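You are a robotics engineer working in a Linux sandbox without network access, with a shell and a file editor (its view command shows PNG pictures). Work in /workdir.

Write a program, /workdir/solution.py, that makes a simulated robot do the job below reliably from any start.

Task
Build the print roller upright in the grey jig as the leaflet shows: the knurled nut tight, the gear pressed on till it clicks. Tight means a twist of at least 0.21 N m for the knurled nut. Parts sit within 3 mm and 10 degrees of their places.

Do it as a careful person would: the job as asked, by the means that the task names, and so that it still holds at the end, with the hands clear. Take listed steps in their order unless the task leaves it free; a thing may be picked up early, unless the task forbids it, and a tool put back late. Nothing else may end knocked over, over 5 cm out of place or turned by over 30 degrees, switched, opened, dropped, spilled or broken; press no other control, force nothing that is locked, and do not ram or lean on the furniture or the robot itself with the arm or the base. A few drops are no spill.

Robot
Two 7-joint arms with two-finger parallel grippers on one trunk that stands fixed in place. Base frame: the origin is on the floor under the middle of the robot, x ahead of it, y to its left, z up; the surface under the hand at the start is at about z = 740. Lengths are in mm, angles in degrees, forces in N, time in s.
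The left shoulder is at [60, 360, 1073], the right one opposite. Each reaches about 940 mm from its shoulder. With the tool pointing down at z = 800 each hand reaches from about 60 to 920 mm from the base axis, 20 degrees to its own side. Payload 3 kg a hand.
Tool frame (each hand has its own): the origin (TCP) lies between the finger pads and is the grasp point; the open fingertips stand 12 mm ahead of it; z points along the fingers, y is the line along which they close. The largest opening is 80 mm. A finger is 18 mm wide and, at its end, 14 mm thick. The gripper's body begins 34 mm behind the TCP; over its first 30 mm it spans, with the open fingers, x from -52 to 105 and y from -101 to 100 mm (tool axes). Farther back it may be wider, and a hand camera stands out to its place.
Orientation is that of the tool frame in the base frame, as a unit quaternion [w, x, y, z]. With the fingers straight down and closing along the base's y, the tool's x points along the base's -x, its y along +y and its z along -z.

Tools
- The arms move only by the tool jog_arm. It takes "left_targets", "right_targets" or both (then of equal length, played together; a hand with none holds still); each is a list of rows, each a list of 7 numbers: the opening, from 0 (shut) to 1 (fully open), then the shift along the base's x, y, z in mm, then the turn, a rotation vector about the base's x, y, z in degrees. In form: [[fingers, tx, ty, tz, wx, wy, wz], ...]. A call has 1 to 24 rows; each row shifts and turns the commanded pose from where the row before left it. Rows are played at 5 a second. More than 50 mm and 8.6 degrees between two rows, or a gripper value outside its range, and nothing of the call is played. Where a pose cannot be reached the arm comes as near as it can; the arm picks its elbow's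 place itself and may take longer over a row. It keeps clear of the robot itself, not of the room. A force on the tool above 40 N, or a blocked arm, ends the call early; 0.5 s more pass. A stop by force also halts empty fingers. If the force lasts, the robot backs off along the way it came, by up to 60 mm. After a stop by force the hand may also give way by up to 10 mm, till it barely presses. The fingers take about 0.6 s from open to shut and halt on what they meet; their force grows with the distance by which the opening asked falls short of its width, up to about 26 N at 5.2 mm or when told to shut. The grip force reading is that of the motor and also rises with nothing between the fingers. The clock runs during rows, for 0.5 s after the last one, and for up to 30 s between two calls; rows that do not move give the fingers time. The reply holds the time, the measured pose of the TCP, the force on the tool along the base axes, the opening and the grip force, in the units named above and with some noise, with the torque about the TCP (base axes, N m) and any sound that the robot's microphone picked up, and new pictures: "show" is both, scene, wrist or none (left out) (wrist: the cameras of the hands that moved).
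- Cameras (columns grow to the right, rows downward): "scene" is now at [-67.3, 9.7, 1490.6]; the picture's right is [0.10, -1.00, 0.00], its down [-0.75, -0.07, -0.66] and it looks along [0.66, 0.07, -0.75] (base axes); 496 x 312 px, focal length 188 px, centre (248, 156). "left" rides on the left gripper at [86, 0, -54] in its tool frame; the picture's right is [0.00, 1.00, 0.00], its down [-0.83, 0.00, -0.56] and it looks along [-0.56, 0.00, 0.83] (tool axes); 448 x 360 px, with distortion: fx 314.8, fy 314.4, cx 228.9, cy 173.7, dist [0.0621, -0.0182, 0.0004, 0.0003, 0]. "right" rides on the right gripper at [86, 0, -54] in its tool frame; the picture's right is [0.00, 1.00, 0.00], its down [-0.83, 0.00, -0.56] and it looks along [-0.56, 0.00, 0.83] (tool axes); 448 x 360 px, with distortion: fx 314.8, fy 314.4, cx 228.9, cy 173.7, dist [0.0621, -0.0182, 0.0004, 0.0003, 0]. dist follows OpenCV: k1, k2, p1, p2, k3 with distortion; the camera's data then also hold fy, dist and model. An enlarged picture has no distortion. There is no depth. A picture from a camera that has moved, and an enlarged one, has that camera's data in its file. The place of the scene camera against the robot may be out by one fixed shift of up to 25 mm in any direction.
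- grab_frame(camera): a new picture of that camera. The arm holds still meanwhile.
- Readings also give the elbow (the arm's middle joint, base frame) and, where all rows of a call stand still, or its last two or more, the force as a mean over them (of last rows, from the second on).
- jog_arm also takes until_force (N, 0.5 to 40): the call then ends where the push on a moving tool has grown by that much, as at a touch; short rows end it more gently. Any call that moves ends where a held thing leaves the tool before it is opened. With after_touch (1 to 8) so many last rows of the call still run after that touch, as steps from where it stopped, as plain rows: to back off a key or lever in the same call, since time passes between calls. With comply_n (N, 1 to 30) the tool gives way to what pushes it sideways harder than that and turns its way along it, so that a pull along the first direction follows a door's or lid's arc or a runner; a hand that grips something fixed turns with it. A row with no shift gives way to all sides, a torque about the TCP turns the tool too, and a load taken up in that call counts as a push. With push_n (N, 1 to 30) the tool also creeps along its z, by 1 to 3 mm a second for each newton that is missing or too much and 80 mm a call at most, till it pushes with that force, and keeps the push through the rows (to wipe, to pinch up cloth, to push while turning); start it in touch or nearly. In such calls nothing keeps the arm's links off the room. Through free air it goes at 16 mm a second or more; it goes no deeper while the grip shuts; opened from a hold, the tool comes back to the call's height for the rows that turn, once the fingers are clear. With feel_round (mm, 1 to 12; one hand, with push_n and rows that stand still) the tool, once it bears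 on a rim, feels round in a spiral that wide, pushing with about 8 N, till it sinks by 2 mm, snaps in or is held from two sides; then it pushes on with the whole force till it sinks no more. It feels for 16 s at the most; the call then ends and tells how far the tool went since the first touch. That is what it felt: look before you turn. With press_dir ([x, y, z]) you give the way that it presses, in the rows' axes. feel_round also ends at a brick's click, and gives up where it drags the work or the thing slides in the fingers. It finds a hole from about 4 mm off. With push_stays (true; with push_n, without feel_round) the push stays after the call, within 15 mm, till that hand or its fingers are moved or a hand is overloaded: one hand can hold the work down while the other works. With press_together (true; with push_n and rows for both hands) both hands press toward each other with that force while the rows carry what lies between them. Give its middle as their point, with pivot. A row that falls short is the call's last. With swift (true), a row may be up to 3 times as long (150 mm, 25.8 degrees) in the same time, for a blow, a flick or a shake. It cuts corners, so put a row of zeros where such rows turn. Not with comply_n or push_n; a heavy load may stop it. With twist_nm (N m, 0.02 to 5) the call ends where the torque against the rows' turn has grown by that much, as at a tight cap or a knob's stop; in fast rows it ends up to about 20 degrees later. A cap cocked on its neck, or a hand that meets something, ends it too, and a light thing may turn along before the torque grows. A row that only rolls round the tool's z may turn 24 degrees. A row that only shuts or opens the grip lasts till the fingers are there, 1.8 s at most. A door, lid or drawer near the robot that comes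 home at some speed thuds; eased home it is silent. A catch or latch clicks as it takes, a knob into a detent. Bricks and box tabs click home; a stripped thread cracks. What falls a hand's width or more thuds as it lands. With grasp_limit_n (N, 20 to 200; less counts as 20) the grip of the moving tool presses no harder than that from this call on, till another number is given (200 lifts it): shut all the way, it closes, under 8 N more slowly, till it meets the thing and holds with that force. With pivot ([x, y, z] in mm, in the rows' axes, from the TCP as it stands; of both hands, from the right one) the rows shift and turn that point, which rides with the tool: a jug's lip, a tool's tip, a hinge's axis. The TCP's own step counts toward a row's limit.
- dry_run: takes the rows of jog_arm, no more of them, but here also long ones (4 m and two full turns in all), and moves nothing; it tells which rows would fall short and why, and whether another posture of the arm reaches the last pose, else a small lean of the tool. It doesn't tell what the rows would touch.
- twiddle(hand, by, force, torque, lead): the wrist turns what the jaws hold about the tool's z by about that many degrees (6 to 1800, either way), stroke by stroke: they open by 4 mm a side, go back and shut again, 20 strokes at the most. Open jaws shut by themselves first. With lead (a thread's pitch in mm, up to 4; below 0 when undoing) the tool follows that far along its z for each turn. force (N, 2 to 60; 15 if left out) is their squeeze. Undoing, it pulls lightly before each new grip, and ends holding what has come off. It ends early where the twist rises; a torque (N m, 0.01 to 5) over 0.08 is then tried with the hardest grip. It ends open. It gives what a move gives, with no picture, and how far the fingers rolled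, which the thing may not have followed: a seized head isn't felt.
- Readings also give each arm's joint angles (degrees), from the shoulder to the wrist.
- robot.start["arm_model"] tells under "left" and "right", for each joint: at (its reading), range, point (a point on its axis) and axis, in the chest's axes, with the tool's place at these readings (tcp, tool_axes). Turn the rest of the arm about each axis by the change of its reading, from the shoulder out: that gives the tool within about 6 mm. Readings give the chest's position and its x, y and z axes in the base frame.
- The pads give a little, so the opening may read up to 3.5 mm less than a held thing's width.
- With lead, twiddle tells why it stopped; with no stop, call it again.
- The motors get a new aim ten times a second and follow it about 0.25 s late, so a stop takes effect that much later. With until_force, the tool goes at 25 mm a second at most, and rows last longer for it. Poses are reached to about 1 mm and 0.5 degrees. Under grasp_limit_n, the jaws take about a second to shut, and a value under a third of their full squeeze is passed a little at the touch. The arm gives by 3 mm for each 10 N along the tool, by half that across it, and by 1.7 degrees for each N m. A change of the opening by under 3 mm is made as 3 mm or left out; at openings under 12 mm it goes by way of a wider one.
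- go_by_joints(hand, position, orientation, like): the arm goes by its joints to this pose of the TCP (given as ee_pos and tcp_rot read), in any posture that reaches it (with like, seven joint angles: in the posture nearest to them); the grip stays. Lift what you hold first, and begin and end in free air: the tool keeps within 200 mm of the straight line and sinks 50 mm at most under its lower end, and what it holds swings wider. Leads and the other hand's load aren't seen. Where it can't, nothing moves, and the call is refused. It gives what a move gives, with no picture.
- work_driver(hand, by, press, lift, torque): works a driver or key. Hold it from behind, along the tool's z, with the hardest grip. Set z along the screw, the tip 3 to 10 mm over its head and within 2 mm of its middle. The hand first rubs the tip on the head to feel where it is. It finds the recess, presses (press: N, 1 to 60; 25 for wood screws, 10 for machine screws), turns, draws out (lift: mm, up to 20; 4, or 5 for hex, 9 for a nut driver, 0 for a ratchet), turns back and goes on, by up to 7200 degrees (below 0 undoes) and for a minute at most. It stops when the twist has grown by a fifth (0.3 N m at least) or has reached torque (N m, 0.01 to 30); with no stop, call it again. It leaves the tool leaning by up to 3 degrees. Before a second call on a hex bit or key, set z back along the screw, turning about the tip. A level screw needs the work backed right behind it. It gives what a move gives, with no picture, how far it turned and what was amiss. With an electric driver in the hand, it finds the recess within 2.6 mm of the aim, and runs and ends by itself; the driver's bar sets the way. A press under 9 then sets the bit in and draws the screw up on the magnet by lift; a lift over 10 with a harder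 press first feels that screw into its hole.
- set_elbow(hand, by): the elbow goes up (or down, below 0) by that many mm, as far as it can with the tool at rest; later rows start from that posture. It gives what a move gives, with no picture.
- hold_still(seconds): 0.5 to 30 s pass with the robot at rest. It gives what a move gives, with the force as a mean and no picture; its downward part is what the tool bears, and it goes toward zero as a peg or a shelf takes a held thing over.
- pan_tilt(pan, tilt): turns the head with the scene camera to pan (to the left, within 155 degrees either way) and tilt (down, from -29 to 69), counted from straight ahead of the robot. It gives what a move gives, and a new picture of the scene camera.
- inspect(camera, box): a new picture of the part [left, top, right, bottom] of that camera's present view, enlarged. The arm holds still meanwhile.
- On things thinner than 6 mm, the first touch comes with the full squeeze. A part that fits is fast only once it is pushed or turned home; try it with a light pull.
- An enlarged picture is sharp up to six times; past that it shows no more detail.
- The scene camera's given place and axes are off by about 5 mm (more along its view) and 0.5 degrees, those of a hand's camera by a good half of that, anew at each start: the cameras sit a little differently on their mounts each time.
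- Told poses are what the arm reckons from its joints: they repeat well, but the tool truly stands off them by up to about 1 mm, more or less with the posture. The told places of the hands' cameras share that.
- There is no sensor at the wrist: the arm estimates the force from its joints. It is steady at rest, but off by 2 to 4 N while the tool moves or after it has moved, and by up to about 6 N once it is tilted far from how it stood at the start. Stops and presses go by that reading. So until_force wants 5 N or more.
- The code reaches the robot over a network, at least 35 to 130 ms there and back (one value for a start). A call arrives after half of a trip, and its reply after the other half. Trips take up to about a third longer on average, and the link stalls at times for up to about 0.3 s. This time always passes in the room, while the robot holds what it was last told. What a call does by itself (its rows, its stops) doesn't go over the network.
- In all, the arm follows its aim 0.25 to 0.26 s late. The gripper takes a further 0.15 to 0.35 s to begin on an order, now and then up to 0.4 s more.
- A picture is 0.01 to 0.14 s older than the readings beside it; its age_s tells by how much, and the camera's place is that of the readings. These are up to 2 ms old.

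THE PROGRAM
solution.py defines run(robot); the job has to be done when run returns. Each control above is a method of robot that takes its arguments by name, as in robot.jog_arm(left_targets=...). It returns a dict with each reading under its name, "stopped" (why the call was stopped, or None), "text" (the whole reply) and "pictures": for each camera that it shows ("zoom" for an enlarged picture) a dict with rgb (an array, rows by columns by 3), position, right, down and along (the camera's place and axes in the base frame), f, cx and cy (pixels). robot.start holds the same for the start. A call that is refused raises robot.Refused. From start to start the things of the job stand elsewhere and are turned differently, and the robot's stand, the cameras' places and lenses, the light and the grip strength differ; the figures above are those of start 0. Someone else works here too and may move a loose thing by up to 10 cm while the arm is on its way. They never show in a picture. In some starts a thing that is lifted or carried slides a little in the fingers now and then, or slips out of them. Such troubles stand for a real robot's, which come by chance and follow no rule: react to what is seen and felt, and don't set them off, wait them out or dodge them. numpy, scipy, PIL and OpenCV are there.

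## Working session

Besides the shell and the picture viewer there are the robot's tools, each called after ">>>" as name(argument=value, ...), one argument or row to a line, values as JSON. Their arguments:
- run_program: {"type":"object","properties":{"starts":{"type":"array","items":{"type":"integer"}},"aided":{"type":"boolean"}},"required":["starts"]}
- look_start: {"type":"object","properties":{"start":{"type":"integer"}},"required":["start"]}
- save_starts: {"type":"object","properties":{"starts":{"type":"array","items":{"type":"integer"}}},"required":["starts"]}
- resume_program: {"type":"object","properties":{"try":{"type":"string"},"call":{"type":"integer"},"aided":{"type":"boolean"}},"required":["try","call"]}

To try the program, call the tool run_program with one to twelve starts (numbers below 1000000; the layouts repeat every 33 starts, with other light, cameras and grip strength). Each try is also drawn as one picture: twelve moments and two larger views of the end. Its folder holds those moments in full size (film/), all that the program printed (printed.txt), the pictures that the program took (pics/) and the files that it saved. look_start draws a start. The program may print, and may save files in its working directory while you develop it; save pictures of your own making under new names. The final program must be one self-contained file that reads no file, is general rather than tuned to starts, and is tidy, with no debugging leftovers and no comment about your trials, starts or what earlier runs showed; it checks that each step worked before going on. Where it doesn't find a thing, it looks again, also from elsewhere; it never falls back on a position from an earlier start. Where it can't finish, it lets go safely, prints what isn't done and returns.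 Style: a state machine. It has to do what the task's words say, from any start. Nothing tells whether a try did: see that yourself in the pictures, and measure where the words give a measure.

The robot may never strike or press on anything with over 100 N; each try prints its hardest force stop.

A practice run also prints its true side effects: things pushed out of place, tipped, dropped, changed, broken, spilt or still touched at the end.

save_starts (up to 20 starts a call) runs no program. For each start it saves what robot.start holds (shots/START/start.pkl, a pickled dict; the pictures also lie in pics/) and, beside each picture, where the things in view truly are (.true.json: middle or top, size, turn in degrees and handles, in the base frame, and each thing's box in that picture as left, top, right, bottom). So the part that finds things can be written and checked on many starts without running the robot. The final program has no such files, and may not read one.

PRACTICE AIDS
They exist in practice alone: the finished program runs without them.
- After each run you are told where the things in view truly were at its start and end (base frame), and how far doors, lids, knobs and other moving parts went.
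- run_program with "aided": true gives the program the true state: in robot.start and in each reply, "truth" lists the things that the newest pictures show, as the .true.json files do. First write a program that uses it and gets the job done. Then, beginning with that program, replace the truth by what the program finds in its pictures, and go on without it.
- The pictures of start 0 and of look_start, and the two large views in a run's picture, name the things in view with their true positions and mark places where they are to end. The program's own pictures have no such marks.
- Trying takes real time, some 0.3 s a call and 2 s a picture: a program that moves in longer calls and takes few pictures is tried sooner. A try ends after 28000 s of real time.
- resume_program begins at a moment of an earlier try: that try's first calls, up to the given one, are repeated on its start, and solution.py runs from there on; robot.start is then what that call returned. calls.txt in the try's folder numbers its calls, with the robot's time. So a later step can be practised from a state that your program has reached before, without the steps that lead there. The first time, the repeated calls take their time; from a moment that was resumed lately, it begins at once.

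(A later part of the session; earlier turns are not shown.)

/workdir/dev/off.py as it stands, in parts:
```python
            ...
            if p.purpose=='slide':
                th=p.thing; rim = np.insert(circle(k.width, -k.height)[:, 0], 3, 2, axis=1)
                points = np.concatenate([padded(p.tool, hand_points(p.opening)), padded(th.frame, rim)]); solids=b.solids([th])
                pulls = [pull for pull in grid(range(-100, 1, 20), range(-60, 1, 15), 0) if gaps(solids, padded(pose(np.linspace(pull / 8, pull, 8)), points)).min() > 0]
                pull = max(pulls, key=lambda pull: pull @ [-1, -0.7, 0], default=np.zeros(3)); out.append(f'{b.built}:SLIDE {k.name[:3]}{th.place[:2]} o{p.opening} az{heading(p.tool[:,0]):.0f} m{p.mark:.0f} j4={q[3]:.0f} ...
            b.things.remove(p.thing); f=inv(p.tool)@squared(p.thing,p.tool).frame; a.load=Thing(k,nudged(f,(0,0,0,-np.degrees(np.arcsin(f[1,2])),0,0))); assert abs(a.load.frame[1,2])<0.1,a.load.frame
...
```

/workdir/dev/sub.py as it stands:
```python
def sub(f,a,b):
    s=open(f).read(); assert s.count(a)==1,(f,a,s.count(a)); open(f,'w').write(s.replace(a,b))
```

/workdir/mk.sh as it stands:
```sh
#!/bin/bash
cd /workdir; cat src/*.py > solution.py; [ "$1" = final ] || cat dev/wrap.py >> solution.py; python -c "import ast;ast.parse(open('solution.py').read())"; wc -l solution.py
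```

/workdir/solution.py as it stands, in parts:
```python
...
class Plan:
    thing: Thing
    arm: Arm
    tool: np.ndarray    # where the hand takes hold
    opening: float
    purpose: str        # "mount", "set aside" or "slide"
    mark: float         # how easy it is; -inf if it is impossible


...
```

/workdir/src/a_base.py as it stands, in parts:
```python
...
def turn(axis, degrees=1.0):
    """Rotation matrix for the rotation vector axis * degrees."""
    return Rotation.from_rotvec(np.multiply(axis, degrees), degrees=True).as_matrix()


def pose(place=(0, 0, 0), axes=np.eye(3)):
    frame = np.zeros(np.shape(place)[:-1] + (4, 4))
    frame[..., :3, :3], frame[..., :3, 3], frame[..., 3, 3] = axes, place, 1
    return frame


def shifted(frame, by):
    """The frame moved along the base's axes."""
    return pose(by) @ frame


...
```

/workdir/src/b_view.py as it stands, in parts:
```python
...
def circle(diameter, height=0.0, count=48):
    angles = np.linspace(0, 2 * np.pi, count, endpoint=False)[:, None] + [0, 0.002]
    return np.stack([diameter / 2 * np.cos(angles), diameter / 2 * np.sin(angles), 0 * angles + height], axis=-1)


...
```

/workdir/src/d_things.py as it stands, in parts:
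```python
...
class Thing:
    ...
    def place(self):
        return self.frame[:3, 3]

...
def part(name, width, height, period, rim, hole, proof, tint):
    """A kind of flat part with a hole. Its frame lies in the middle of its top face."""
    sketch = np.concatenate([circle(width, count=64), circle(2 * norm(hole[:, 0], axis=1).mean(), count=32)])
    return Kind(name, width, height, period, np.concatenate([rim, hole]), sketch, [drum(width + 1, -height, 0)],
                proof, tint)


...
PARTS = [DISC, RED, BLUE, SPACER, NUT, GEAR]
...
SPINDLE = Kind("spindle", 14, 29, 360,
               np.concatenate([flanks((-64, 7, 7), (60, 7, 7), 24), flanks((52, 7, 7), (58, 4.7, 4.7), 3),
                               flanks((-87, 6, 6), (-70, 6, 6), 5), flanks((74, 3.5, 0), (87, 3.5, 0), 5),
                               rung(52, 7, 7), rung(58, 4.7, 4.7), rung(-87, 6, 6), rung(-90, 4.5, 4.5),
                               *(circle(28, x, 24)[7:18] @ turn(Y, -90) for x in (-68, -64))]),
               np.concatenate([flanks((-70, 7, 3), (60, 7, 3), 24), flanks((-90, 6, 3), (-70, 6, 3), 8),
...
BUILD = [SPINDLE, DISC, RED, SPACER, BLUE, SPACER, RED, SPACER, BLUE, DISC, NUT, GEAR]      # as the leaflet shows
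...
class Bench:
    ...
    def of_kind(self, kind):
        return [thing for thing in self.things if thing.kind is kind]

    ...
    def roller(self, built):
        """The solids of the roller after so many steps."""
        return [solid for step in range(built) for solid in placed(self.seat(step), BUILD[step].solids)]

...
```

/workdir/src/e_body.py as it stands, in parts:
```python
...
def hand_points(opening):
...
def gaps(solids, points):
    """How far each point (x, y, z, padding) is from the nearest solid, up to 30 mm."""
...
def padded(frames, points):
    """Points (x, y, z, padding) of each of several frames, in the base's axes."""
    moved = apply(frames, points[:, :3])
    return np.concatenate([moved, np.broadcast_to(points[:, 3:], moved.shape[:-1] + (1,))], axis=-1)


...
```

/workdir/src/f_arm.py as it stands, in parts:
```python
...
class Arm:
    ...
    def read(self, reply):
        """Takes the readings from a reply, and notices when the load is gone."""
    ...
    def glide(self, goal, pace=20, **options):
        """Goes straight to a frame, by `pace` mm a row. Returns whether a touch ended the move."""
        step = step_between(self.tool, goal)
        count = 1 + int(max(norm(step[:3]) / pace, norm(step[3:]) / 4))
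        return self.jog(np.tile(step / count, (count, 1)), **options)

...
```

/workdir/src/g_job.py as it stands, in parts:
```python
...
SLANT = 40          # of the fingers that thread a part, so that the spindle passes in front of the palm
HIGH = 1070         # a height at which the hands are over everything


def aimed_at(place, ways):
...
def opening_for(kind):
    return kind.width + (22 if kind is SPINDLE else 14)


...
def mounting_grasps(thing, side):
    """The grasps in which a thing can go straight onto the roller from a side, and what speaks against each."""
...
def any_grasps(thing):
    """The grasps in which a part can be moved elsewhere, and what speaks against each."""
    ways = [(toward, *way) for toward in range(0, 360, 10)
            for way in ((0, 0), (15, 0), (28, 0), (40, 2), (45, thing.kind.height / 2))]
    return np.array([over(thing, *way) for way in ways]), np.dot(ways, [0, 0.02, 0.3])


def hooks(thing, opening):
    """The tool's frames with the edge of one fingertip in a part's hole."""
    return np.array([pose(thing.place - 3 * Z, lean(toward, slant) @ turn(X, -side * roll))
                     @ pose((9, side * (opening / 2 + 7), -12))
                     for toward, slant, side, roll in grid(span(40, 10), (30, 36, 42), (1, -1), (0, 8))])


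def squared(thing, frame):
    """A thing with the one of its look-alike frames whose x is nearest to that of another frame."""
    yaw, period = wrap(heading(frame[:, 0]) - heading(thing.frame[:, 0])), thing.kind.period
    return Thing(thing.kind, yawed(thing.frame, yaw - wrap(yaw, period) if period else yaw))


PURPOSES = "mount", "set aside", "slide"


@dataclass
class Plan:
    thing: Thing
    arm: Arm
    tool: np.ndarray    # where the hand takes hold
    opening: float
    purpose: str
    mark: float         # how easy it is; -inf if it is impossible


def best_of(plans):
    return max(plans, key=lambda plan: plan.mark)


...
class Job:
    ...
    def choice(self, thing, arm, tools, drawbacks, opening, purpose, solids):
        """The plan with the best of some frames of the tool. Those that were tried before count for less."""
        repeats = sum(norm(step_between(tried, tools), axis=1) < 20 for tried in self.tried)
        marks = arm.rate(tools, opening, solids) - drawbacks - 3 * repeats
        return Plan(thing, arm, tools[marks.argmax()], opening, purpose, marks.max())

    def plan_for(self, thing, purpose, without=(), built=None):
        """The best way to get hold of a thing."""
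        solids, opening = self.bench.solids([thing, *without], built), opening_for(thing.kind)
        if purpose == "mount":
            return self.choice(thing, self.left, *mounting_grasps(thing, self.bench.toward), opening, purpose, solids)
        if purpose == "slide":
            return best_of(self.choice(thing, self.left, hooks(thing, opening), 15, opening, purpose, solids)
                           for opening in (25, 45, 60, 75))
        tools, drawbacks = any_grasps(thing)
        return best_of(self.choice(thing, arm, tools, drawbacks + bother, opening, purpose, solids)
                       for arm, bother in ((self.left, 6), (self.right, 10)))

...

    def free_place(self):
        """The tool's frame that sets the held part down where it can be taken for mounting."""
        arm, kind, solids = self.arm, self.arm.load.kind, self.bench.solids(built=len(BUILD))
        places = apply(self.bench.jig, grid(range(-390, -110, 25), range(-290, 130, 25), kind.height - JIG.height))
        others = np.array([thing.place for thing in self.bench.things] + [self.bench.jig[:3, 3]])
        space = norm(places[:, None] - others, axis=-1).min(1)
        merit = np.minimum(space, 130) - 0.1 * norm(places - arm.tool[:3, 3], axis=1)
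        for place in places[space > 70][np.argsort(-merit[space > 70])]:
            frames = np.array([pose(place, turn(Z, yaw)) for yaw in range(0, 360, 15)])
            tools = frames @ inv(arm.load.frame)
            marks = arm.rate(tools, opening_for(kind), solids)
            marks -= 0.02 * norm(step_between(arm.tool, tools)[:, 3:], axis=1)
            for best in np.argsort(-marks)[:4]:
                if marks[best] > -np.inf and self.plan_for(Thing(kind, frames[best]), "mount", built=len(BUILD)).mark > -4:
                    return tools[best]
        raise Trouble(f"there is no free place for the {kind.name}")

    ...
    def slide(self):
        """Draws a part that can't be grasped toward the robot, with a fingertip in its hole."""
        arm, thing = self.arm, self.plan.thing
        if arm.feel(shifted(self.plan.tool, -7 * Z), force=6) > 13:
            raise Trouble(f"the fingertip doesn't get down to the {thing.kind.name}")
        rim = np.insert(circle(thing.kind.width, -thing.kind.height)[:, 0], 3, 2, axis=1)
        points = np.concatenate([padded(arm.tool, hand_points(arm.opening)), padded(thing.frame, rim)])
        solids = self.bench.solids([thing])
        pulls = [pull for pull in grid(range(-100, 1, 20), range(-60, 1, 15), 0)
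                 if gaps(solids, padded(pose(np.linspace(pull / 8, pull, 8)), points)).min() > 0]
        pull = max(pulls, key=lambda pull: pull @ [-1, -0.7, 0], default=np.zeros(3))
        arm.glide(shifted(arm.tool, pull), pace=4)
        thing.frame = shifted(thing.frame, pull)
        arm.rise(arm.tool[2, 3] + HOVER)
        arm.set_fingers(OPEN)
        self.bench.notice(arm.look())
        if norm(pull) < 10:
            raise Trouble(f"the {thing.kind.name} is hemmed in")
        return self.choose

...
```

```bash
cd /workdir && cat > /tmp/e.py <<'EOF'
import sys,re; sys.path.insert(0,'dev')
from sub import sub
g='src/g_job.py'; f='src/f_arm.py'
s=open(g).read()
a=s.index('    def plan_for('); b=s.index('    def free_place(')
s=s[:a]+'''    def to_mount(self, thing, without=(), built=None):
        """The best way to take a thing straight to the roller."""
        return self.choice(thing, self.left, *mounting_grasps(thing, self.bench.toward), opening_for(thing.kind),
                           "mount", self.bench.solids([thing, *without], built))

    def to_move(self, thing, without=(), built=None):
        """The best way to get a part to a better place: in the fingers or, where that is hard, by sliding it."""
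        solids, grasps = self.bench.solids([thing, *without], built), any_grasps(thing)
        plans = [self.choice(thing, arm, grasps[0], grasps[1] + bother, opening_for(thing.kind), "set aside", solids)
                 for arm, bother in ((self.left, 6), (self.right, 10))]
        for opening in (25, 45, 60, 75) if best_of(plans).mark < -16 else ():
            tools = hooks(thing, opening)
            gains = np.array([best_pull(thing, tool, opening, solids) @ INWARD for tool in tools])
            drawbacks = np.where(gains > 15, 24 - gains / 12, np.inf)
            plans.append(self.choice(thing, self.left, tools, drawbacks, opening, "slide", solids))
        return best_of(plans)

    def plans(self):
        """What might be taken next, in order of preference."""
        bench, kind, planners = self.bench, BUILD[self.bench.built], (self.to_mount, self.to_move)
        parts = sorted((thing for thing in bench.things if thing.kind in PARTS), key=lambda thing: thing.place[0])
        for thing in parts:         # first the parts that the standing roller would make hard to get at
            if kind is SPINDLE and thing.place[0] > bench.jig[0, 3] - 100:
                now = self.to_move(thing)
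                if all(now.mark > planner(thing, built=len(BUILD)).mark + 1 for planner in planners):
                    yield now
        ways = list(itertools.product(planners[:1] if kind is SPINDLE else planners, bench.of_kind(kind)))
        yield best_of(planner(thing) for planner, thing in ways)
        for planner, thing in ways:         # at last the neighbours that are in the hand's way
            plan = planner(thing, without=parts)
            hand = padded(plan.tool, hand_points(plan.opening))
            for other in parts:
                if plan.mark > -np.inf and other is not thing and gaps(other.solids, hand).min() <= 0:
                    yield self.to_move(other)

'''+s[b:]
a=s.index('        rim = np.insert(circle(thing.kind.width'); b=s.index('        arm.glide(shifted(arm.tool, pull)')
s=s[:a]+'''        pull = best_pull(thing, self.plan.tool, arm.opening, self.bench.solids([thing]), slack=1.5)
'''+s[b:]
open(g,'w').write(s)
sub(g,'self.plan_for(Thing(kind, frames[best]), "mount", built','self.to_mount(Thing(kind, frames[best]), built')
sub(g,'''PURPOSES = "mount", "set aside", "slide"


''','')
sub(g,'''    purpose: str
''','''    purpose: str        # "mount", "set aside" or "slide"
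''')
sub(g,'''def squared(thing''','''def best_pull(thing, tool, opening, solids, slack=0.0):
    """The most useful shift that the hand can make with a part on its fingertip."""
    rim = np.insert(circle(thing.kind.width, -thing.kind.height)[:, 0], 3, 2, axis=1)
    points = np.concatenate([padded(tool, hand_points(opening)), padded(thing.frame, rim)])
    ways, pulls = turn(Z, np.arange(180, 271, 15)[:, None]) @ X, [np.zeros(3)]
    for length in range(0, 101, 10):
        if len(ways):
            ways = ways[gaps(solids, padded(pose(length * ways), points)).min(1) > -slack]
            pulls += list(length * ways)
    return max(pulls, key=INWARD.dot)


def squared(thing''')
sub(g,'''HIGH = 1070         # a height at which the hands are over everything
''','''HIGH = 1070         # a height at which the hands are over everything
INWARD = np.array([-1, -0.8, 0])        # toward the robot and away from the leaflet
''')
s=open('dev/off.py').read()
a=s.index("                th=p.thing; rim"); b=s.index("out.append(f'{b.built}:SLIDE")
s=s[:a]+"                th=p.thing; pull=best_pull(th,p.tool,p.opening,b.solids([th])); "+s[b:]
open('dev/off.py','w').write(s)
EOF
python /tmp/e.py && cd dev && (OMP_NUM_THREADS=1 python off.py 19 26 29 > o0.txt & OMP_NUM_THREADS=1 python off.py 6 0 2 > o1.txt; wait); cat o0.txt o1.txt
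```

```text
19 65s 2.9 side90 0:l-blu[923 196][az0 l40 r-0 gap12 j4=45 m-9] 0:SLIDE whi[940. 371.] o75 az-10 m-17 j4=46 [-25.88 -96.59   0.  ] 0:l-whi[914 274][az0 l28 r-0 gap6 j4=49 m-7] spindle m-19 6:l-red[761 356][az90 l0 r-0 gap9 j4=87 m-6] 8:l-blu[707 271][az40 l0 r-0 gap12 j4=101 m-6]
26 64s 1.2 side-90 0:l-red[816  29][az-40 l15 r-0 gap12 j4=51 m-6] 0:SLIDE whi[935. 276.] o45 az10 m-36 j4=33 [-28.98  -7.76   0.  ] 0:SLIDE whi[906.02 268.24] o25 az20 m-14 j4=43 [-86.6 -50.    0. ] 0:l-whi[819 218][az80 l0 r-0 gap10 j4=58 m-6] spindle m-9 9:l-bea[694 211][az90 l0 r-0 gap12 j4=101 m-6]
29 53s 0.6 side90 0:l-blu[738 311][az80 l0 r-0 gap12 j4=93 m-6] 0:l-whi[857 365][az-60 l0 r-0 gap1 j4=32 m-30] 0:l-red[877 139][az0 l28 r-0 gap12 j4=56 m-7] spindle m-11
6 54s 0.8 side90 0:l-blu[825 109][az0 l15 r-0 gap11 j4=63 m-6] 0:l-whi[834 188][az0 l15 r-0 gap12 j4=70 m-6] 0:SLIDE red[943. 306.] o75 az40 m-16 j4=40 [-96.59 -25.88   0.  ] spindle m-9 6:l-red[846 280][az-80 l15 r-0 gap12 j4=53 m-6]
0 51s 3.1 side-90 0:l-whi[871 250][az-50 l15 r-0 gap1 j4=45 m-27] 0:l-blu[878 150][az10 l28 r-0 gap12 j4=54 m-7] spindle m-16 6:l-red[658 202][az0 l0 r-0 gap12 j4=109 m-6]
2 56s 0.4 side90 0:l-blu[805  66][az0 l15 r-0 gap12 j4=65 m-6] 0:l-whi[884 281][az50 l40 r-0 gap2 j4=53 m-15] spindle m-14 6:r-red[ 822 -105][az0 l15 r-0 gap12 j4=64 m-10] 10:l-knu[290 156][az110 l28 r-0 gap12 j4=152 m-7] 11:l-gea[363 232][az110 l28 r-0 gap12 j4=150 m-7]
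```

```bash
cd /workdir && cat > /tmp/e.py <<'EOF'
import sys,re; sys.path.insert(0,'dev')
from sub import sub
g='src/g_job.py'; f='src/f_arm.py'
sub(g,'''        parts = sorted((thing for thing in bench.things if thing.kind in PARTS), key=lambda thing: thing.place[0])
        for thing in parts:         # first the parts that the standing roller would make hard to get at
            if kind is SPINDLE and thing.place[0] > bench.jig[0, 3] - 100:
                now = self.to_move(thing)
                if all(now.mark > planner(thing, built=len(BUILD)).mark + 1 for planner in planners):
                    yield now
''','''        parts = [thing for thing in bench.things if thing.kind in PARTS]
        early = [self.to_move(part) for part in parts if kind is SPINDLE and part.place[0] > bench.jig[0, 3] - 100]
        for plan in sorted(early, key=lambda plan: -plan.mark):     # first what the standing roller would shut in
            if all(plan.mark > planner(plan.thing, built=len(BUILD)).mark + 1 for planner in planners):
                yield plan
''')
EOF
python /tmp/e.py && ./mk.sh
```

```text
1264 solution.py
```

>>> run_program(
  starts=[8,19,26,2],
  aided=true,
)

```text
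start 8: the program ran to its end; ended at 865 s after 386 calls; force stops 0; side effects: none; picture: runs/036_start8/film.png
truly, at the start (base frame, mm): square spindle middle [763.0, 270.0, 769.0], turned 0.0 degrees; bearer disc middle [735.0, -65.0, 744.0], turned -75.0 degrees; red print ring middle [375.0, -106.0, 750.0], turned 57.0 degrees; white spacer middle [615.0, 249.0, 744.0], turned -179.0 degrees; blue print ring middle [354.0, 105.0, 750.0], turned -49.0 degrees; white spacer middle [510.0, 308.0, 744.0], turned -100.0 degrees; red print ring middle [625.0, 80.0, 750.0], turned -107.0 degrees; white spacer middle [885.0, 71.0, 744.0], turned -172.0 degrees; blue print ring middle [595.0, -47.0, 750.0], turned 104.0 degrees; bearer disc middle [462.0, -80.0, 744.0], turned -16.0 degrees; knurled nut middle [669.0, 270.0, 746.0], turned -68.0 degrees; black drive gear middle [499.0, 137.0, 745.0], turned -64.0 degrees; leaflet middle [817.0, 425.0, 873.0], turned 2.0 degrees
truly, at the end (base frame, mm): square spindle middle [765.0, 135.0, 840.0], turned 2.0 degrees; bearer disc middle [765.0, 135.0, 895.0], turned -92.0 degrees; red print ring middle [765.0, 135.0, 852.0], turned 89.0 degrees; blue print ring middle [765.0, 135.0, 881.0], turned -2.0 degrees; red print ring middle [765.0, 135.0, 794.0], turned -89.0 degrees; blue print ring middle [765.0, 135.0, 823.0], turned 90.0 degrees; black drive gear middle [765.0, 135.0, 921.0], turned 124.0 degrees
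mount: it found no way there; nothing moved
The print roller is built.

start 19: the program ran to its end; ended at 956 s after 434 calls; force stops 1, the hardest at 40 N; side effects: none; picture: runs/036_start19/film.png
truly, at the start (base frame, mm): square spindle middle [813.0, 420.0, 769.0], turned 0.0 degrees; bearer disc middle [626.0, 340.0, 744.0], turned -98.0 degrees; red print ring middle [437.0, 211.0, 750.0], turned 38.0 degrees; white spacer middle [380.0, 324.0, 744.0], turned -114.0 degrees; blue print ring middle [923.0, 196.0, 750.0], turned 99.0 degrees; white spacer middle [541.0, 318.0, 744.0], turned 119.0 degrees; red print ring middle [761.0, 356.0, 750.0], turned -145.0 degrees; white spacer middle [940.0, 371.0, 744.0], turned -34.0 degrees; blue print ring middle [707.0, 271.0, 750.0], turned -172.0 degrees; bearer disc middle [660.0, 178.0, 744.0], turned 20.0 degrees; knurled nut middle [724.0, 88.0, 746.0], turned -119.0 degrees; black drive gear middle [535.0, 528.0, 745.0], turned 172.0 degrees
truly, at the end (base frame, mm): square spindle middle [815.0, 285.0, 840.0], turned 1.0 degrees; bearer disc middle [815.0, 285.0, 895.0], turned -92.0 degrees; red print ring middle [815.0, 284.0, 794.0], turned 1.0 degrees; blue print ring middle [814.0, 285.0, 823.0], turned 91.0 degrees; red print ring middle [815.0, 285.0, 852.0], turned 179.0 degrees; blue print ring middle [815.0, 285.0, 881.0], turned -91.0 degrees; black drive gear middle [815.0, 285.0, 921.0], turned 70.0 degrees
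pick: the fingers don't get down beside the white spacer
approach: the white spacer isn't where it was
pick: the left arm was stopped: stopped in row 1 (left hand): the force on the tool passed its limit at 40 N (the readings are from after the stop); the commanded pose is now the measured one
The print roller is built.

start 26: the program ran to its end; ended at 972 s after 424 calls; force stops 0; side effects: none; picture: runs/036_start26/film.png
truly, at the start (base frame, mm): square spindle middle [763.0, 270.0, 769.0], turned 0.0 degrees; bearer disc middle [619.0, 62.0, 744.0], turned 9.0 degrees; red print ring middle [502.0, 206.0, 750.0], turned -123.0 degrees; white spacer middle [622.0, -50.0, 744.0], turned 34.0 degrees; blue print ring middle [485.0, -89.0, 750.0], turned -117.0 degrees; white spacer middle [425.0, 307.0, 744.0], turned 134.0 degrees; red print ring middle [816.0, 29.0, 750.0], turned -27.0 degrees; white spacer middle [935.0, 276.0, 744.0], turned 85.0 degrees; blue print ring middle [600.0, 164.0, 750.0], turned 106.0 degrees; bearer disc middle [694.0, 211.0, 744.0], turned 174.0 degrees; knurled nut middle [484.0, 118.0, 746.0], turned -82.0 degrees; black drive gear middle [398.0, 17.0, 745.0], turned 151.0 degrees; leaflet middle [765.0, 429.0, 873.0], turned 0.0 degrees
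truly, at the end (base frame, mm): square spindle middle [765.0, 135.0, 840.0], turned 2.0 degrees; red print ring middle [765.0, 135.0, 852.0], turned 179.0 degrees; blue print ring middle [765.0, 135.0, 823.0], turned -89.0 degrees; red print ring middle [765.0, 135.0, 794.0], turned 1.0 degrees; blue print ring middle [765.0, 135.0, 881.0], turned 89.0 degrees; bearer disc middle [765.0, 135.0, 895.0], turned -1.0 degrees; black drive gear middle [765.0, 135.0, 921.0], turned -38.0 degrees
mount: it found no way there; nothing moved
pick: the fingers closed to 0 mm, not on the red ring
The print roller is built.

start 2: the program ran to its end; ended at 946 s after 424 calls; force stops 0; side effects: none; picture: runs/036_start2/film.png
truly, at the start (base frame, mm): square spindle middle [713.0, 270.0, 769.0], turned 0.0 degrees; bearer disc middle [504.0, 57.0, 744.0], turned -8.0 degrees; red print ring middle [441.0, -48.0, 750.0], turned -29.0 degrees; white spacer middle [359.0, -51.0, 744.0], turned 65.0 degrees; blue print ring middle [805.0, 66.0, 750.0], turned 92.0 degrees; white spacer middle [571.0, 63.0, 744.0], turned 106.0 degrees; red print ring middle [822.0, -105.0, 750.0], turned 176.0 degrees; white spacer middle [884.0, 281.0, 744.0], turned -135.0 degrees; blue print ring middle [625.0, -78.0, 750.0], turned 10.0 degrees; bearer disc middle [488.0, 233.0, 744.0], turned 8.0 degrees; knurled nut middle [290.0, 156.0, 746.0], turned 14.0 degrees; black drive gear middle [363.0, 232.0, 745.0], turned -33.0 degrees; leaflet middle [601.0, 421.0, 873.0], turned -1.0 degrees
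truly, at the end (base frame, mm): square spindle middle [715.0, 135.0, 840.0], turned 2.0 degrees; bearer disc middle [715.0, 135.0, 895.0], turned 0.0 degrees; red print ring middle [715.0, 135.0, 794.0], turned 2.0 degrees; blue print ring middle [715.0, 135.0, 823.0], turned -179.0 degrees; red print ring middle [715.0, 135.0, 852.0], turned -179.0 degrees; blue print ring middle [715.0, 135.0, 881.0], turned 90.0 degrees; black drive gear middle [715.0, 135.0, 921.0], turned 124.0 degrees; leaflet middle [601.0, 421.0, 873.0], turned -1.0 degrees
The print roller is built.
```

```bash
cd /workdir; grep -v "travel\|  feel\|  grip" runs/036_start19/log.txt | cut -c1-260
```

```text
22 36s survey [814.6 285.2 770. ] az-0.6 up[ 0.   0.  57.3] [844.6 473.2 740. ] az1.2 up[ 0.   0.  57.3] [('bea', [625, 341]), ('bea', [658, 179]), ('red', [760, 356]), ('red', [436, 213]), ('blu', [705, 271]), ('whi', [539, 319]), ('whi', [938, 370]), ('gea',
29 69s socket [815.  283.9 770. ] az-0.4 up[ 0.   0.  57.3] 0.94 [ 90.   -3.4 -53.3]
29 69s choose 0 approach ('blue ring', 'left', 'set aside', -8.7, '[918.9 194.9 756.5] az10.0 up[ 36.3   6.4 -43.9]') 12 16.6
34 92s   approach pick 0.93 [923.1 195.3 760. ] az8.1 up[ 0.   0.  57.3] true [923.0, 196.0, 750.0] yaw 9.0 tilt 0
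40 103s   load True 0.77 [ 6.1  0.3 -3.5] [599.3  45.3 832.2] az15.1 up[-0.9 -0.2 57.3] true [599.0, 46.0, 820.0] yaw 16.0 tilt 0
44 114s choose 0 approach ('white spacer', 'left', 'slide', -17.2, '[931.5 326.9 761. ] az-10.0 up[ 33.2  -5.8 -46.4]') 12 11.1
49 133s   approach slide 1.0 [940.1 371.1 749. ] az0.0 up[ 0.   0.  57.3] true [940.0, 371.0, 744.0] yaw -34.0 tilt 0
50 137s     jog_arm {'until_force': 6} {'stopped': 'stopped in row 15 (left hand): touch'} [932.8, 328.5, 759.2] [0.1, -1.3, 2.7] [0.24, -0.02, -0.08]
56 147s choose 0 approach ('white spacer', 'left', 'set aside', -6.8, '[917.  276.8 756.3] az0.0 up[ 26.9  -0.  -50.6]') 12 7.1
61 160s   approach pick 1.0 [916.5 276.5 749. ] az0.0 up[ 0.   0.  57.3] true [917.0, 277.0, 744.0] yaw -40.0 tilt 0
67 172s   load True 0.87 [-2.8  0.   6.2] [473.3  71.8 818.9] az14.7 up[ 1.4  0.3 57.3] true [474.0, 72.0, 815.0] yaw -26.0 tilt 0
71 182s choose 0 approach ('spindle', 'left', 'mount', -14.5, '[812.4 419.5 770.9] az-0.6 up[  0.2  17.2 -54.6]') 12 2.3
76 192s   approach pick 0.86 [812.7 419.4 769. ] az-0.3 up[ 0.   0.  57.3] true [813.0, 420.0, 769.0] yaw 0.0 tilt 90
86 214s   spindle True [0.82, 0.84] [ 0.2 -0.   0.2] [-2.1 -0.5 -0.7] [812.5 284.1 877.6] az-172.7 up[-57.3   0.2  -0.2] true [813.0, 284.0, 880.0] yaw 0.0 tilt 0
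94 227s   inspect 1 [814.9 283.8 777.6] az-0.4 up[ 0.   0.  57.3] 0.67
94 227s choose 1 approach ('bearer disc', 'left', 'mount', -0.3, '[658.7 178.  756.5] az105.3 up[ -9.7  35.5 -43.9]') 11 1.5
99 236s   approach pick 1.0 [659.7 177.2 748. ] az17.5 up[ 0.   0.  57.3] true [660.0, 178.0, 744.0] yaw 20.0 tilt 0
106 246s   load True 0.97 [-3.9  0.   8.4] [814.2 284.9 958.9] az91.7 up[ 0.  -0.1 57.3] true [814.0, 285.0, 954.0] yaw 2.0 tilt 0
115 262s   inspect 2 [815.  283.1 787.4] az89.6 up[ 0.   0.  57.3] 0.94
115 262s choose 2 approach ('red ring', 'left', 'mount', -0.7, '[437.7 211.7 756.5] az132.6 up[-24.9  27.1 -43.9]') 10 1.3
120 271s   approach pick 0.93 [437.4 210.7 760. ] az37.4 up[ 0.   0.  57.3] true [437.0, 211.0, 750.0] yaw 38.0 tilt 0
127 282s   load True 0.93 [ 1.7  0.1 -0.7] [815.4 283.7 969.2] az89.8 up[ 0.6  2.3 57.3] true [815.0, 284.0, 960.0] yaw 0.0 tilt 0
136 297s   inspect 3 [814.5 283.3 806.3] az89.6 up[ 0.   0.  57.3] 1.0
136 297s choose 3 approach ('white spacer', 'left', 'mount', 0.0, '[540.  317.7 756.5] az90.0 up[  0.   36.8 -43.9]') 9 2.6
142 309s   approach pick 1.0 [540.5 317.4 749. ] az0.0 up[ 0.   0.  57.3] true [541.0, 318.0, 744.0] yaw 29.0 tilt 0
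149 320s   load True 0.9 [-1.8  0.   6.9] [815.  285.3 959.9] az89.8 up[-0.3  0.1 57.3] true [815.0, 286.0, 955.0] yaw 29.0 tilt 0
158 336s   inspect 4 [814.6 283.  813.2] az89.6 up[ 0.   0.  57.3] 0.98
158 336s choose 4 approach ('blue ring', 'left', 'mount', -0.2, '[599.   43.4 756.5] az105.0 up[ -9.5  35.6 -43.9]') 8 1.4
163 344s   approach pick 0.93 [598.7  44.8 760. ] az15.2 up[ 0.   0.  57.3] true [599.0, 45.0, 750.0] yaw 16.0 tilt 0
170 354s   load True 0.98 [ 3.5  0.2 -1.6] [815.6 283.7 969.3] az90.1 up[-0.1  1.8 57.3] true [815.0, 284.0, 960.0] yaw 0.0 tilt 0
179 369s   inspect 5 [814.2 284.4 834.6] az89.6 up[ 0.   0.  57.3] 1.0
179 369s choose 5 approach ('white spacer', 'left', 'mount', 0.0, '[474.2  70.6 756.5] az90.0 up[  0.   36.8 -43.9]') 7 2.0
184 378s   approach pick 1.0 [474.3  71.9 749. ] az0.0 up[ 0.   0.  57.3] true [474.0, 72.0, 744.0] yaw -25.0 tilt 0
185 382s     jog_arm {'until_force': 8} {'stopped': 'stopped in row 13 (left hand): touch'} [473.6, 69.5, 764.2] [-0.4, 0.6, -0.1] [-0.07, -0.24, -0.03]
187 385s choose 5 approach ('white spacer', 'left', 'mount', -0.1, '[380.7 321.5 756.5] az90.0 up[  0.   36.8 -43.9]') 7 2.0
192 393s   approach pick 1.0 [380.  323.2 749. ] az0.0 up[ 0.   0.  57.3] true [380.0, 324.0, 744.0] yaw -24.0 tilt 0
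199 406s   load True 0.87 [-1.8  0.1  7.2] [815.8 284.8 959.2] az89.8 up[-0.2 -0.3 57.3] true [816.0, 285.0, 954.0] yaw -17.0 tilt 0
208 421s   inspect 6 [814.5 283.5 842.2] az89.6 up[ 0.   0.  57.3] 1.0
208 421s choose 6 approach ('red ring', 'left', 'set aside', -6.0, '[760.5 356.4 753.5] az80.0 up[  0.   -0.  -57.3]') 6 0.6
214 430s   approach pick 0.99 [761.1 355.4 760. ] az34.7 up[ 0.   0.  57.3] true [761.0, 356.0, 750.0] yaw 35.0 tilt 0
221 442s   load True 0.91 [ 1.2  0.  -7.1] [600.9 196.9 830.5] az30.8 up[-0.9 -0.5 57.3] true [601.0, 196.0, 820.0] yaw 31.0 tilt 0
222 447s     jog_arm {'until_force': 8} {'stopped': 'stopped in row 21 (left hand): touch'} [598.1, 194.3, 753.7] [0.1, -0.5, 1.4] [0.08, -0.17, -0.01]
225 453s choose 6 approach ('red ring', 'left', 'mount', -0.5, '[600.4 193.6 756.5] az120.0 up[-18.4  31.9 -43.9]') 6 1.0
230 461s   approach pick 0.88 [598.2 194.3 760. ] az29.6 up[ 0.   0.  57.3] true [598.0, 195.0, 750.0] yaw 30.0 tilt 0
237 472s   load True 0.95 [ 4.9  0.1 -1.9] [815.2 284.2 970. ] az89.8 up[ 1.7 -0.5 57.3] true [815.0, 284.0, 960.0] yaw 0.0 tilt 0
246 485s   inspect 7 [815.  283.8 863.1] az89.6 up[ 0.   0.  57.3] 1.0
246 485s choose 7 approach ('white spacer', 'left', 'mount', -0.5, '[473.3  70.2 756.5] az60.0 up[ 18.4  31.9 -43.9]') 5 1.0
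249 491s !! approach the white spacer isn't where it was
251 493s choose 7 approach ('white spacer', 'left', 'mount', 0.0, '[424.6  77.8 756.5] az90.0 up[  0.   36.8 -43.9]') 5 1.0
256 500s   approach pick 1.0 [424.3  79.7 749. ] az0.0 up[ 0.   0.  57.3] true [425.0, 80.0, 744.0] yaw -26.0 tilt 0
263 512s   load True 0.85 [-3.3  0.1  6. ] [815.5 284.3 959. ] az89.7 up[-0.2 -0.  57.3] true [816.0, 285.0, 954.0] yaw -26.0 tilt 0
271 524s   inspect 8 [814.8 284.1 871.2] az89.6 up[ 0.   0.  57.3] 1.0
271 524s choose 8 approach ('blue ring', 'left', 'set aside', -6.0, '[706.2 270.2 753.5] az40.0 up[  0.   -0.  -57.3]') 4 0.8
277 532s   approach pick 0.99 [706.8 270.2 760. ] az7.2 up[ 0.   0.  57.3] true [707.0, 271.0, 750.0] yaw 8.0 tilt 0
283 542s   load True 0.94 [-0.5  0.1 -7. ] [699.1 218.8 829.8] az29.5 up[ 0.3  0.3 57.3] true [700.0, 220.0, 820.0] yaw 30.0 tilt 0
287 552s choose 8 approach ('blue ring', 'left', 'mount', -1.0, '[697.9 218.7 756.5] az30.0 up[ 31.9  18.4 -43.9]') 4 0.8
292 560s   approach pick 0.85 [699.6 220.1 760. ] az30.3 up[ 0.   0.  57.3] true [700.0, 221.0, 750.0] yaw 31.0 tilt 0
299 572s   load True 0.98 [ 2.6  0.1 -0.7] [815.9 282.5 969.4] az89.4 up[ 1.7  0.6 57.3] true [816.0, 283.0, 960.0] yaw 0.0 tilt 0
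307 584s   inspect 9 [815.3 284.  891.3] az89.6 up[ 0.   0.  57.3] 1.0
307 584s choose 9 approach ('bearer disc', 'left', 'mount', -0.1, '[625.8 337.9 756.5] az81.4 up[  5.5  36.4 -43.9]') 3 0.9
314 594s   approach pick 0.95 [625.8 339.5 748. ] az-10.8 up[ 0.   0.  57.3] true [626.0, 340.0, 744.0] yaw -8.0 tilt 0
322 607s   load True 0.98 [-3.1 -0.   7.3] [815.  284.3 958.7] az92.1 up[ 0.3  1.5 57.3] true [815.0, 284.0, 954.0] yaw 3.0 tilt 0
330 616s   inspect 10 [815.3 283.7 898.7] az89.6 up[ 0.   0.  57.3] 0.98
330 616s choose 10 approach ('knurled nut', 'left', 'mount', -0.1, '[722.9  89.9 753.5] az81.0 up[  0.   -0.  -57.3]') 2 1.0
335 624s   approach pick 1.0 [723.7  87.3 752. ] az0.0 up[ 0.   0.  57.3] true [724.0, 88.0, 746.0] yaw -29.0 tilt 0
342 634s   load True 0.9 [-0.8  0.1  1.1] [815.8 283.  961.5] az89.4 up[-0.2  0.7 57.3] true [816.0, 285.0, 956.0] yaw -20.0 tilt 0
347 672s     twiddle {'hand': 'left', 'by': 360, 'torque': 0.2, 'lead': 1.5} {'fingers rolled': '360.0', 'strokes': '4'} [815.1, 284.5, 920.9] [-0.1, -0.3, 0.2] [0.09, -0.07, 0.02]
349 703s     twiddle {'hand': 'left', 'by': 360, 'torque': 0.2, 'lead': 1.5} {'fingers rolled': '360.0', 'strokes': '4'} [815.2, 284.1, 919.4] [-0.7, -0.9, 0.3] [0.19, -0.15, 0.08]
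351 734s     twiddle {'hand': 'left', 'by': 360, 'torque': 0.2, 'lead': 1.5} {'fingers rolled': '360.0', 'strokes': '4'} [815.0, 284.0, 917.0] [0.5, -0.7, 0.5] [0.01, -0.05, -0.06]
353 766s     twiddle {'hand': 'left', 'by': 360, 'torque': 0.2, 'lead': 1.5} {'fingers rolled': '360.0', 'strokes': '4'} [814.2, 284.5, 915.6] [0.4, -0.2, 0.6] [0.05, 0.02, -0.02]
355 797s     twiddle {'hand': 'left', 'by': 360, 'torque': 0.2, 'lead': 1.5} {'fingers rolled': '360.0', 'strokes': '4'} [814.3, 283.9, 915.2] [-0.4, -1.0, 0.5] [0.19, -0.32, 0.06]
357 828s     twiddle {'hand': 'left', 'by': 360, 'torque': 0.2, 'lead': 1.5} {'fingers rolled': '360.0', 'strokes': '4'} [815.1, 284.7, 912.8] [0.2, 0.5, 0.4] [-0.08, -0.01, 0.12]
359 842s     twiddle {'hand': 'left', 'by': 360, 'torque': 0.2, 'lead': 1.5} {'stopped': 'the twist at the wrist rose to the torque asked for', 'fingers rolled': '12.0', 'strokes': '2'} [815.4, 283.8, 912.5] [-0.7, -0.8, -0.5] [0.16, -0.28, 0.16]
363 848s     jog_arm {'twist_nm': 0.25} {'stopped': 'stopped in row 4 (left hand): the torque grew by the amount asked'} [815.0, 283.8, 913.0] [0.1, 0.2, 1.1] [0.15, -0.24, -0.02]
367 854s     jog_arm {'twist_nm': 0.3} {'stopped': 'stopped in row 4 (left hand): the torque grew by the amount asked'} [814.9, 283.5, 912.8] [0.3, -1.5, 1.2] [0.22, -0.04, 0.0]
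371 859s     jog_arm {'twist_nm': 0.3} {'stopped': 'stopped in row 4 (left hand): the torque grew by the amount asked'} [814.8, 283.2, 912.7] [0.6, -1.0, 0.2] [0.33, -0.06, -0.01]
375 865s     jog_arm {'twist_nm': 0.35} {'stopped': 'stopped in row 5 (left hand): the torque grew by the amount asked'} [814.8, 283.5, 912.7] [-0.2, -1.4, 0.1] [0.21, -0.33, 0.08]
379 871s     jog_arm {'twist_nm': 0.35} {'stopped': 'stopped in row 5 (left hand): the torque grew by the amount asked'} [814.8, 283.7, 912.7] [0.1, -1.2, 0.9] [0.22, -0.21, 0.08]
383 877s     jog_arm {'twist_nm': 0.4} {'stopped': 'stopped in row 5 (left hand): the torque grew by the amount asked'} [814.8, 284.3, 912.6] [0.0, -0.3, 0.9] [0.09, -0.14, 0.04]
390 884s   inspect 11 [815.  284.4 911. ] az89.6 up[ 0.   0.  57.3] 0.67
390 884s choose 11 approach ('gear', 'left', 'mount', -1.2, '[535.9 529.8 753.5] az147.3 up[  0.    0.  -57.3]') 1 0.8
396 894s   approach pick 0.92 [535.9 528.  751. ] az-6.7 up[ 0.   0.  57.3] true [535.0, 528.0, 745.0] yaw -8.0 tilt 0
398 898s     jog_arm {} {'stopped': 'stopped in row 1 (left hand): the force on the tool passed its limit at 40 N (the readings are from after the stop)'} [535.4, 527.5, 752.6] [-0.3, -1.0, 0.4] [0.15, -0.24, 0.12]
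398 898s !! grip the left arm was stopped: stopped in row 1 (left hand): the force on the tool passed its limit at 40 N (the readings are from after the stop); the commanded pose is now the measured one
400 902s choose 11 seek ('gear', 'left', 'mount', -1.2, '[535.9 528.  753.5] az146.3 up[  0.    0.  -57.3]') 0 0.0
404 907s choose 11 approach ('gear', 'left', 'mount', -1.8, '[536.7 526.4 753.5] az-176.9 up[ -0.    0.  -57.3]') 1 0.8
410 916s   approach pick 0.9 [536.3 527.9 751. ] az-6.9 up[ 0.   0.  57.3] true [536.0, 528.0, 745.0] yaw -8.0 tilt 0
418 932s   load True 0.9 [ 1.4 -0.   2.2] [814.6 284.8 961.7] az89.2 up[-0.3  0.2 57.3] true [815.0, 284.0, 955.0] yaw -20.0 tilt 0
426 945s     jog_arm {'until_force': 22} {'stopped': 'stopped in row 15 (left hand): touch', 'heard': 'snap'} [815.8, 284.1, 939.0] [-0.2, 0.0, 1.7] [0.1, -0.1, 0.03]
433 952s   inspect 12 [814.8 284.4 926.7] az89.9 up[ 0.   0.  57.3] 0.94
433 952s choose 12 withdraw ('gear', 'left', 'mount', -1.8, '[536.3 527.9 753.5] az-177.9 up[ -0.    0.  -57.3]') 0 0.0
```

```bash
cd /workdir && for s in 8 26; do grep -B7 -A8 '!!' runs/036_start$s/log.txt | cut -c1-260; echo; done; grep -h -A14 "twiddle.*stopped" runs/036_start{8,26,2}/log.txt | grep -v "travel\|choose\|approach" | cut -c1-260
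```

```text
197 375s     travel left 2 [765.6 156.5 965.3] [ 3 37  6 84 42 59 75] [0 0 0 0 0 0 0] 0.1
200 376s   inspect 7 [766.3 135.9 863.1] az-89.8 up[ 0.   0.  57.3] 1.0
200 376s choose 7 approach ('white spacer', 'left', 'mount', -1.8, '[614.4 249.8 756.5] az15.0 up[ 35.6   9.5 -43.9]') 5 0.9
202 383s     travel left 3 [614.8 249.5 826.7] [   7   25    2  126 -118   18  -42] [0 0 0 0 0 0 0] 0.4
206 388s   approach pick 1.0 [615.7 249.5 749. ] az0.0 up[ 0.   0.  57.3] true [615.0, 249.0, 744.0] yaw 1.0 tilt 0
207 391s     feel 0.8 [613.7 248.8 755.7]
208 393s     grip 34.0 [-2.6 -0.1  6.6]
209 394s !! refused go_by_joints it found no way there; nothing moved {'position': array([ 765.6,  138.5, 1045.7]), 'like': array([ 5.9, 33.1,  4.4, 80.9, 41.5, 65.2, 81.7])}
211 398s     travel left 2 [623.4  94.8 825.6] [ 26  31   0 117 -91  24 -54] [0 0 0 0 0 0 0] 0.1
213 399s   load True 0.89 [-1.3  0.   5.1] [625.6  95.4 821.2] az15.1 up[-3.5 -1.4 57.2] true [624.0, 95.0, 814.0] yaw 1.0 tilt 0
214 404s     jog_arm {'until_force': 8} {'stopped': 'stopped in row 21 (left hand): touch'} [623.7, 94.8, 757.1] [-1.0, 0.8, -1.0] [-0.09, -0.33, 0.01]
214 404s     feel 3.3 [623.7  94.8 757.1]
217 409s choose 7 approach ('white spacer', 'left', 'mount', -0.1, '[625.8  97.8 756.5] az-90.0 up[ -0.  -36.8 -43.9]') 5 1.1
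218 415s     travel left 2 [626.1  97.6 826.4] [  8  33  11 113  60  36  56] [0 0 0 0 0 0 0] 0.2
222 419s   approach pick 1.0 [625.3  95.4 749. ] az15.0 up[ 0.   0.  57.3] true [624.0, 94.0, 744.0] yaw 0.0 tilt 0
223 423s     feel 1.3 [624.8  97.7 755.3]

90 214s     travel left 2 [765.1 155.5 964.8] [ 3 37  6 84 42 59 75] [0 0 0 0 0 0 0] 0.2
93 216s   inspect 1 [765.4 135.1 775.6] az-0.4 up[ 0.   0.  57.3] 0.79
93 216s choose 1 approach ('bearer disc', 'left', 'mount', -1.7, '[616.2  64.7 756.5] az9.3 up[ 36.4   5.9 -43.9]') 11 1.5
95 224s     travel left 3 [616.8  65.  826.2] [ 28  31   0 116 -93  22 -55] [0 0 0 0 0 0 0] 0.3
99 229s   approach pick 1.0 [617.9  62.5 748. ] az8.6 up[ 0.   0.  57.3] true [619.0, 62.0, 744.0] yaw 9.0 tilt 0
100 232s     feel 0.4 [615.7  62.1 756.1]
101 234s     grip 52.4 [-3.5 -0.1  7.6]
103 238s !! refused go_by_joints it found no way there; nothing moved {'position': array([764.8, 137.4, 966.1]), 'like': array([ 5. , 38.2,  6.3, 83.7, 42.5, 59. , 76.2])}
104 240s     travel left 2 [ 570.6 -153.7  826.3] [ 43  43   5  96 -74  32 -70] [0 0 1 0 0 0 0] 0.1
106 241s   load True 0.97 [-3.4 -0.1  8.2] [ 573.2 -153.5  817.6] az0.1 up[ 2.4  0.4 57.2] true [574.0, -154.0, 814.0] yaw 0.0 tilt 1
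107 247s     feel 1.4 [ 571.2 -154.   756.8]
110 251s choose 1 approach ('bearer disc', 'left', 'mount', -0.7, '[ 572.9 -151.6  756.5] az-90.0 up[ -0.  -36.8 -43.9]') 11 1.5
111 257s     travel left 2 [ 572.5 -151.9  825.9] [29 44 16 97 59 22 76] [0 0 1 0 0 0 0] 0.2
115 262s   approach pick 1.0 [ 574.6 -153.7  748. ] az-0.4 up[ 0.   0.  57.3] true [575.0, -154.0, 744.0] yaw 0.0 tilt 0
116 266s     feel 1.2 [ 574.5 -152.2  757.6]
117 267s     grip 52.4 [-4.7  0.1  8.2]
--
213 434s     feel 0.9 [764.5 138.1 849.9]
216 438s     travel left 2 [765.2 155.3 965.3] [ 3 37  6 84 42 59 74] [0 0 0 0 0 0 0] 0.1
219 440s   inspect 6 [764.8 136.  841. ] az-90.4 up[ 0.   0.  57.3] 1.0
219 440s choose 6 approach ('red ring', 'left', 'mount', -1.4, '[502.5 207.1 756.5] az-123.6 up[-20.4 -30.7 -43.9]') 6 1.1
221 444s     travel left 3 [501.9 207.3 826.4] [ -1  22   9 130  40  54  32] [-2  0  2  0  0  0  0] 0.1
225 449s   approach pick 0.96 [502.4 205.7 760. ] az-34.0 up[ 0.   0.  57.3] true [502.0, 206.0, 750.0] yaw -33.0 tilt 0
226 452s     feel 0.3 [503.7 207.4 756.7]
227 454s !! grip the fingers closed to 0 mm, not on the red ring
229 458s choose 6 seek ('red ring', 'left', 'mount', -1.4, '[503.5 207.4 756.5] az-124.0 up[-20.6 -30.6 -43.9]') 5 0.0
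230 460s     travel left 2 [ 531.6  235.4 1070.1] [  0   2   5 115  25  85  42] [0 0 0 0 0 0 0] 0.1
232 461s choose 6 approach ('red ring', 'left', 'mount', -0.9, '[460.9 276.9 756.5] az-38.5 up[ 28.8 -22.9 -43.9]') 6 1.1
233 467s     travel left 2 [460.6 277.5 825.8] [  3   8   7 152 135  23  19] [-2  0  2  0  0  0  0] 0.1
237 472s   approach pick 0.99 [460.1 275.2 760. ] az-38.6 up[ 0.   0.  57.3] true [461.0, 275.0, 750.0] yaw -38.0 tilt 0
238 475s     feel 1.2 [458.9 276.2 755.4]
239 477s     grip 50.8 [ 4.3  0.1 -2.5]
242 484s     travel left 3 [764.8 136.5 965. ] [ 6 38  4 84 44 59 75] [ 1  0 -1  0  1  0  0] 0.2

325 770s     twiddle {'hand': 'left', 'by': 360, 'torque': 0.2, 'lead': 1.5} {'stopped': 'the twist at the wrist rose to the torque asked for', 'fingers rolled': '43.0', 'strokes': '2'} [765.7, 135.4, 913.2] [-0.9, -0.8, -0.3] [0.11, -0.31, -0.09]
329 776s     jog_arm {'twist_nm': 0.25} {'stopped': 'stopped in row 2 (left hand): the torque grew by the amount asked'} [765.7, 135.8, 913.4] [-0.9, 0.5, -0.1] [0.22, -0.67, 0.0]
333 781s     jog_arm {'twist_nm': 0.3} {'stopped': 'stopped in row 3 (left hand): the torque grew by the amount asked'} [765.9, 136.2, 913.4] [-1.1, 0.7, -0.7] [-0.21, -0.33, -0.09]
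337 786s     jog_arm {'twist_nm': 0.3} {'stopped': 'stopped in row 3 (left hand): the torque grew by the amount asked'} [765.9, 136.3, 913.4] [-1.0, 0.1, -0.7] [-0.21, -0.35, -0.01]
341 792s     jog_arm {'twist_nm': 0.35} {'stopped': 'stopped in row 4 (left hand): the torque grew by the amount asked'} [766.0, 136.5, 913.5] [-0.9, 1.5, -1.6] [-0.21, -0.41, 0.08]
345 798s     jog_arm {'twist_nm': 0.35} {'stopped': 'stopped in row 4 (left hand): the torque grew by the amount asked'} [765.9, 136.6, 913.5] [-1.4, 2.1, -1.0] [-0.37, -0.4, -0.08]
349 803s     jog_arm {'twist_nm': 0.4} {'stopped': 'stopped in row 4 (left hand): the torque grew by the amount asked'} [766.0, 136.6, 913.2] [-1.9, 1.6, -1.6] [-0.36, -0.46, -0.11]
356 813s   inspect 11 [766.3 135.9 911.6] az90.2 up[ 0.   0.  57.3] 0.6
--
363 868s     twiddle {'hand': 'left', 'by': 360, 'torque': 0.2, 'lead': 1.5} {'stopped': 'the twist at the wrist rose to the torque asked for', 'fingers rolled': '12.0', 'strokes': '2'} [764.9, 135.1, 913.1] [1.0, -0.5, 0.7] [0.03, -0.04, -0.17]
367 874s     jog_arm {'twist_nm': 0.25} {'stopped': 'stopped in row 5 (left hand): the torque grew by the amount asked'} [764.9, 134.9, 913.3] [1.3, 0.0, 1.6] [-0.05, 0.19, -0.09]
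371 880s     jog_arm {'twist_nm': 0.3} {'stopped': 'stopped in row 3 (left hand): the torque grew by the amount asked'} [764.9, 135.1, 913.3] [1.7, -3.3, -1.6] [0.17, 0.05, 0.0]
375 886s     jog_arm {'twist_nm': 0.3} {'stopped': 'stopped in row 3 (left hand): the torque grew by the amount asked'} [764.8, 135.2, 913.4] [1.2, -1.6, -0.6] [-0.05, 0.1, 0.06]
379 892s     jog_arm {'twist_nm': 0.35} {'stopped': 'stopped in row 4 (left hand): the torque grew by the amount asked'} [764.7, 135.4, 913.4] [1.3, -2.7, -0.2] [0.01, 0.18, 0.0]
383 898s     jog_arm {'twist_nm': 0.35} {'stopped': 'stopped in row 4 (left hand): the torque grew by the amount asked'} [764.7, 135.7, 913.4] [1.8, -2.1, -0.1] [0.06, 0.19, -0.1]
387 904s     jog_arm {'twist_nm': 0.4} {'stopped': 'stopped in row 4 (left hand): the torque grew by the amount asked'} [764.6, 135.2, 912.6] [2.4, -1.6, -0.2] [0.17, 0.21, -0.13]
394 914s   inspect 11 [764.7 135.4 909.2] az89.6 up[ 0.   0.  57.3] 0.65
--
349 820s     twiddle {'hand': 'left', 'by': 360, 'torque': 0.2, 'lead': 1.5} {'stopped': 'the twist at the wrist rose to the torque asked for', 'fingers rolled': '12.0', 'strokes': '2'} [715.8, 135.3, 912.9] [1.0, -0.6, 1.8] [0.04, 0.33, 0.02]
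353 826s     jog_arm {'twist_nm': 0.25} {'stopped': 'stopped in row 4 (left hand): the torque grew by the amount asked'} [716.0, 135.1, 912.9] [-0.4, 1.4, 1.4] [-0.19, 0.08, 0.05]
357 831s     jog_arm {'twist_nm': 0.3} {'stopped': 'stopped in row 3 (left hand): the torque grew by the amount asked'} [716.0, 135.0, 913.1] [-0.2, -0.3, 1.6] [-0.11, 0.15, 0.16]
361 836s     jog_arm {'twist_nm': 0.3} {'stopped': 'stopped in row 3 (left hand): the torque grew by the amount asked'} [715.9, 135.0, 913.1] [1.3, 0.0, 1.9] [-0.15, 0.33, 0.09]
365 842s     jog_arm {'twist_nm': 0.35} {'stopped': 'stopped in row 3 (left hand): the torque grew by the amount asked'} [715.9, 134.9, 913.1] [3.6, -0.6, 3.9] [-0.03, 0.51, 0.0]
369 847s     jog_arm {'twist_nm': 0.35} {'stopped': 'stopped in row 2 (left hand): the torque grew by the amount asked'} [716.0, 134.9, 913.1] [2.7, 1.4, 1.0] [-0.41, 0.58, 0.07]
373 852s     jog_arm {'twist_nm': 0.4} {'stopped': 'stopped in row 3 (left hand): the torque grew by the amount asked'} [715.9, 134.9, 913.2] [2.1, -0.3, 0.1] [-0.04, 0.42, 0.16]
380 860s   inspect 11 [715.6 135.8 911.3] az90.1 up[ 0.   0.  57.3] 0.65
```

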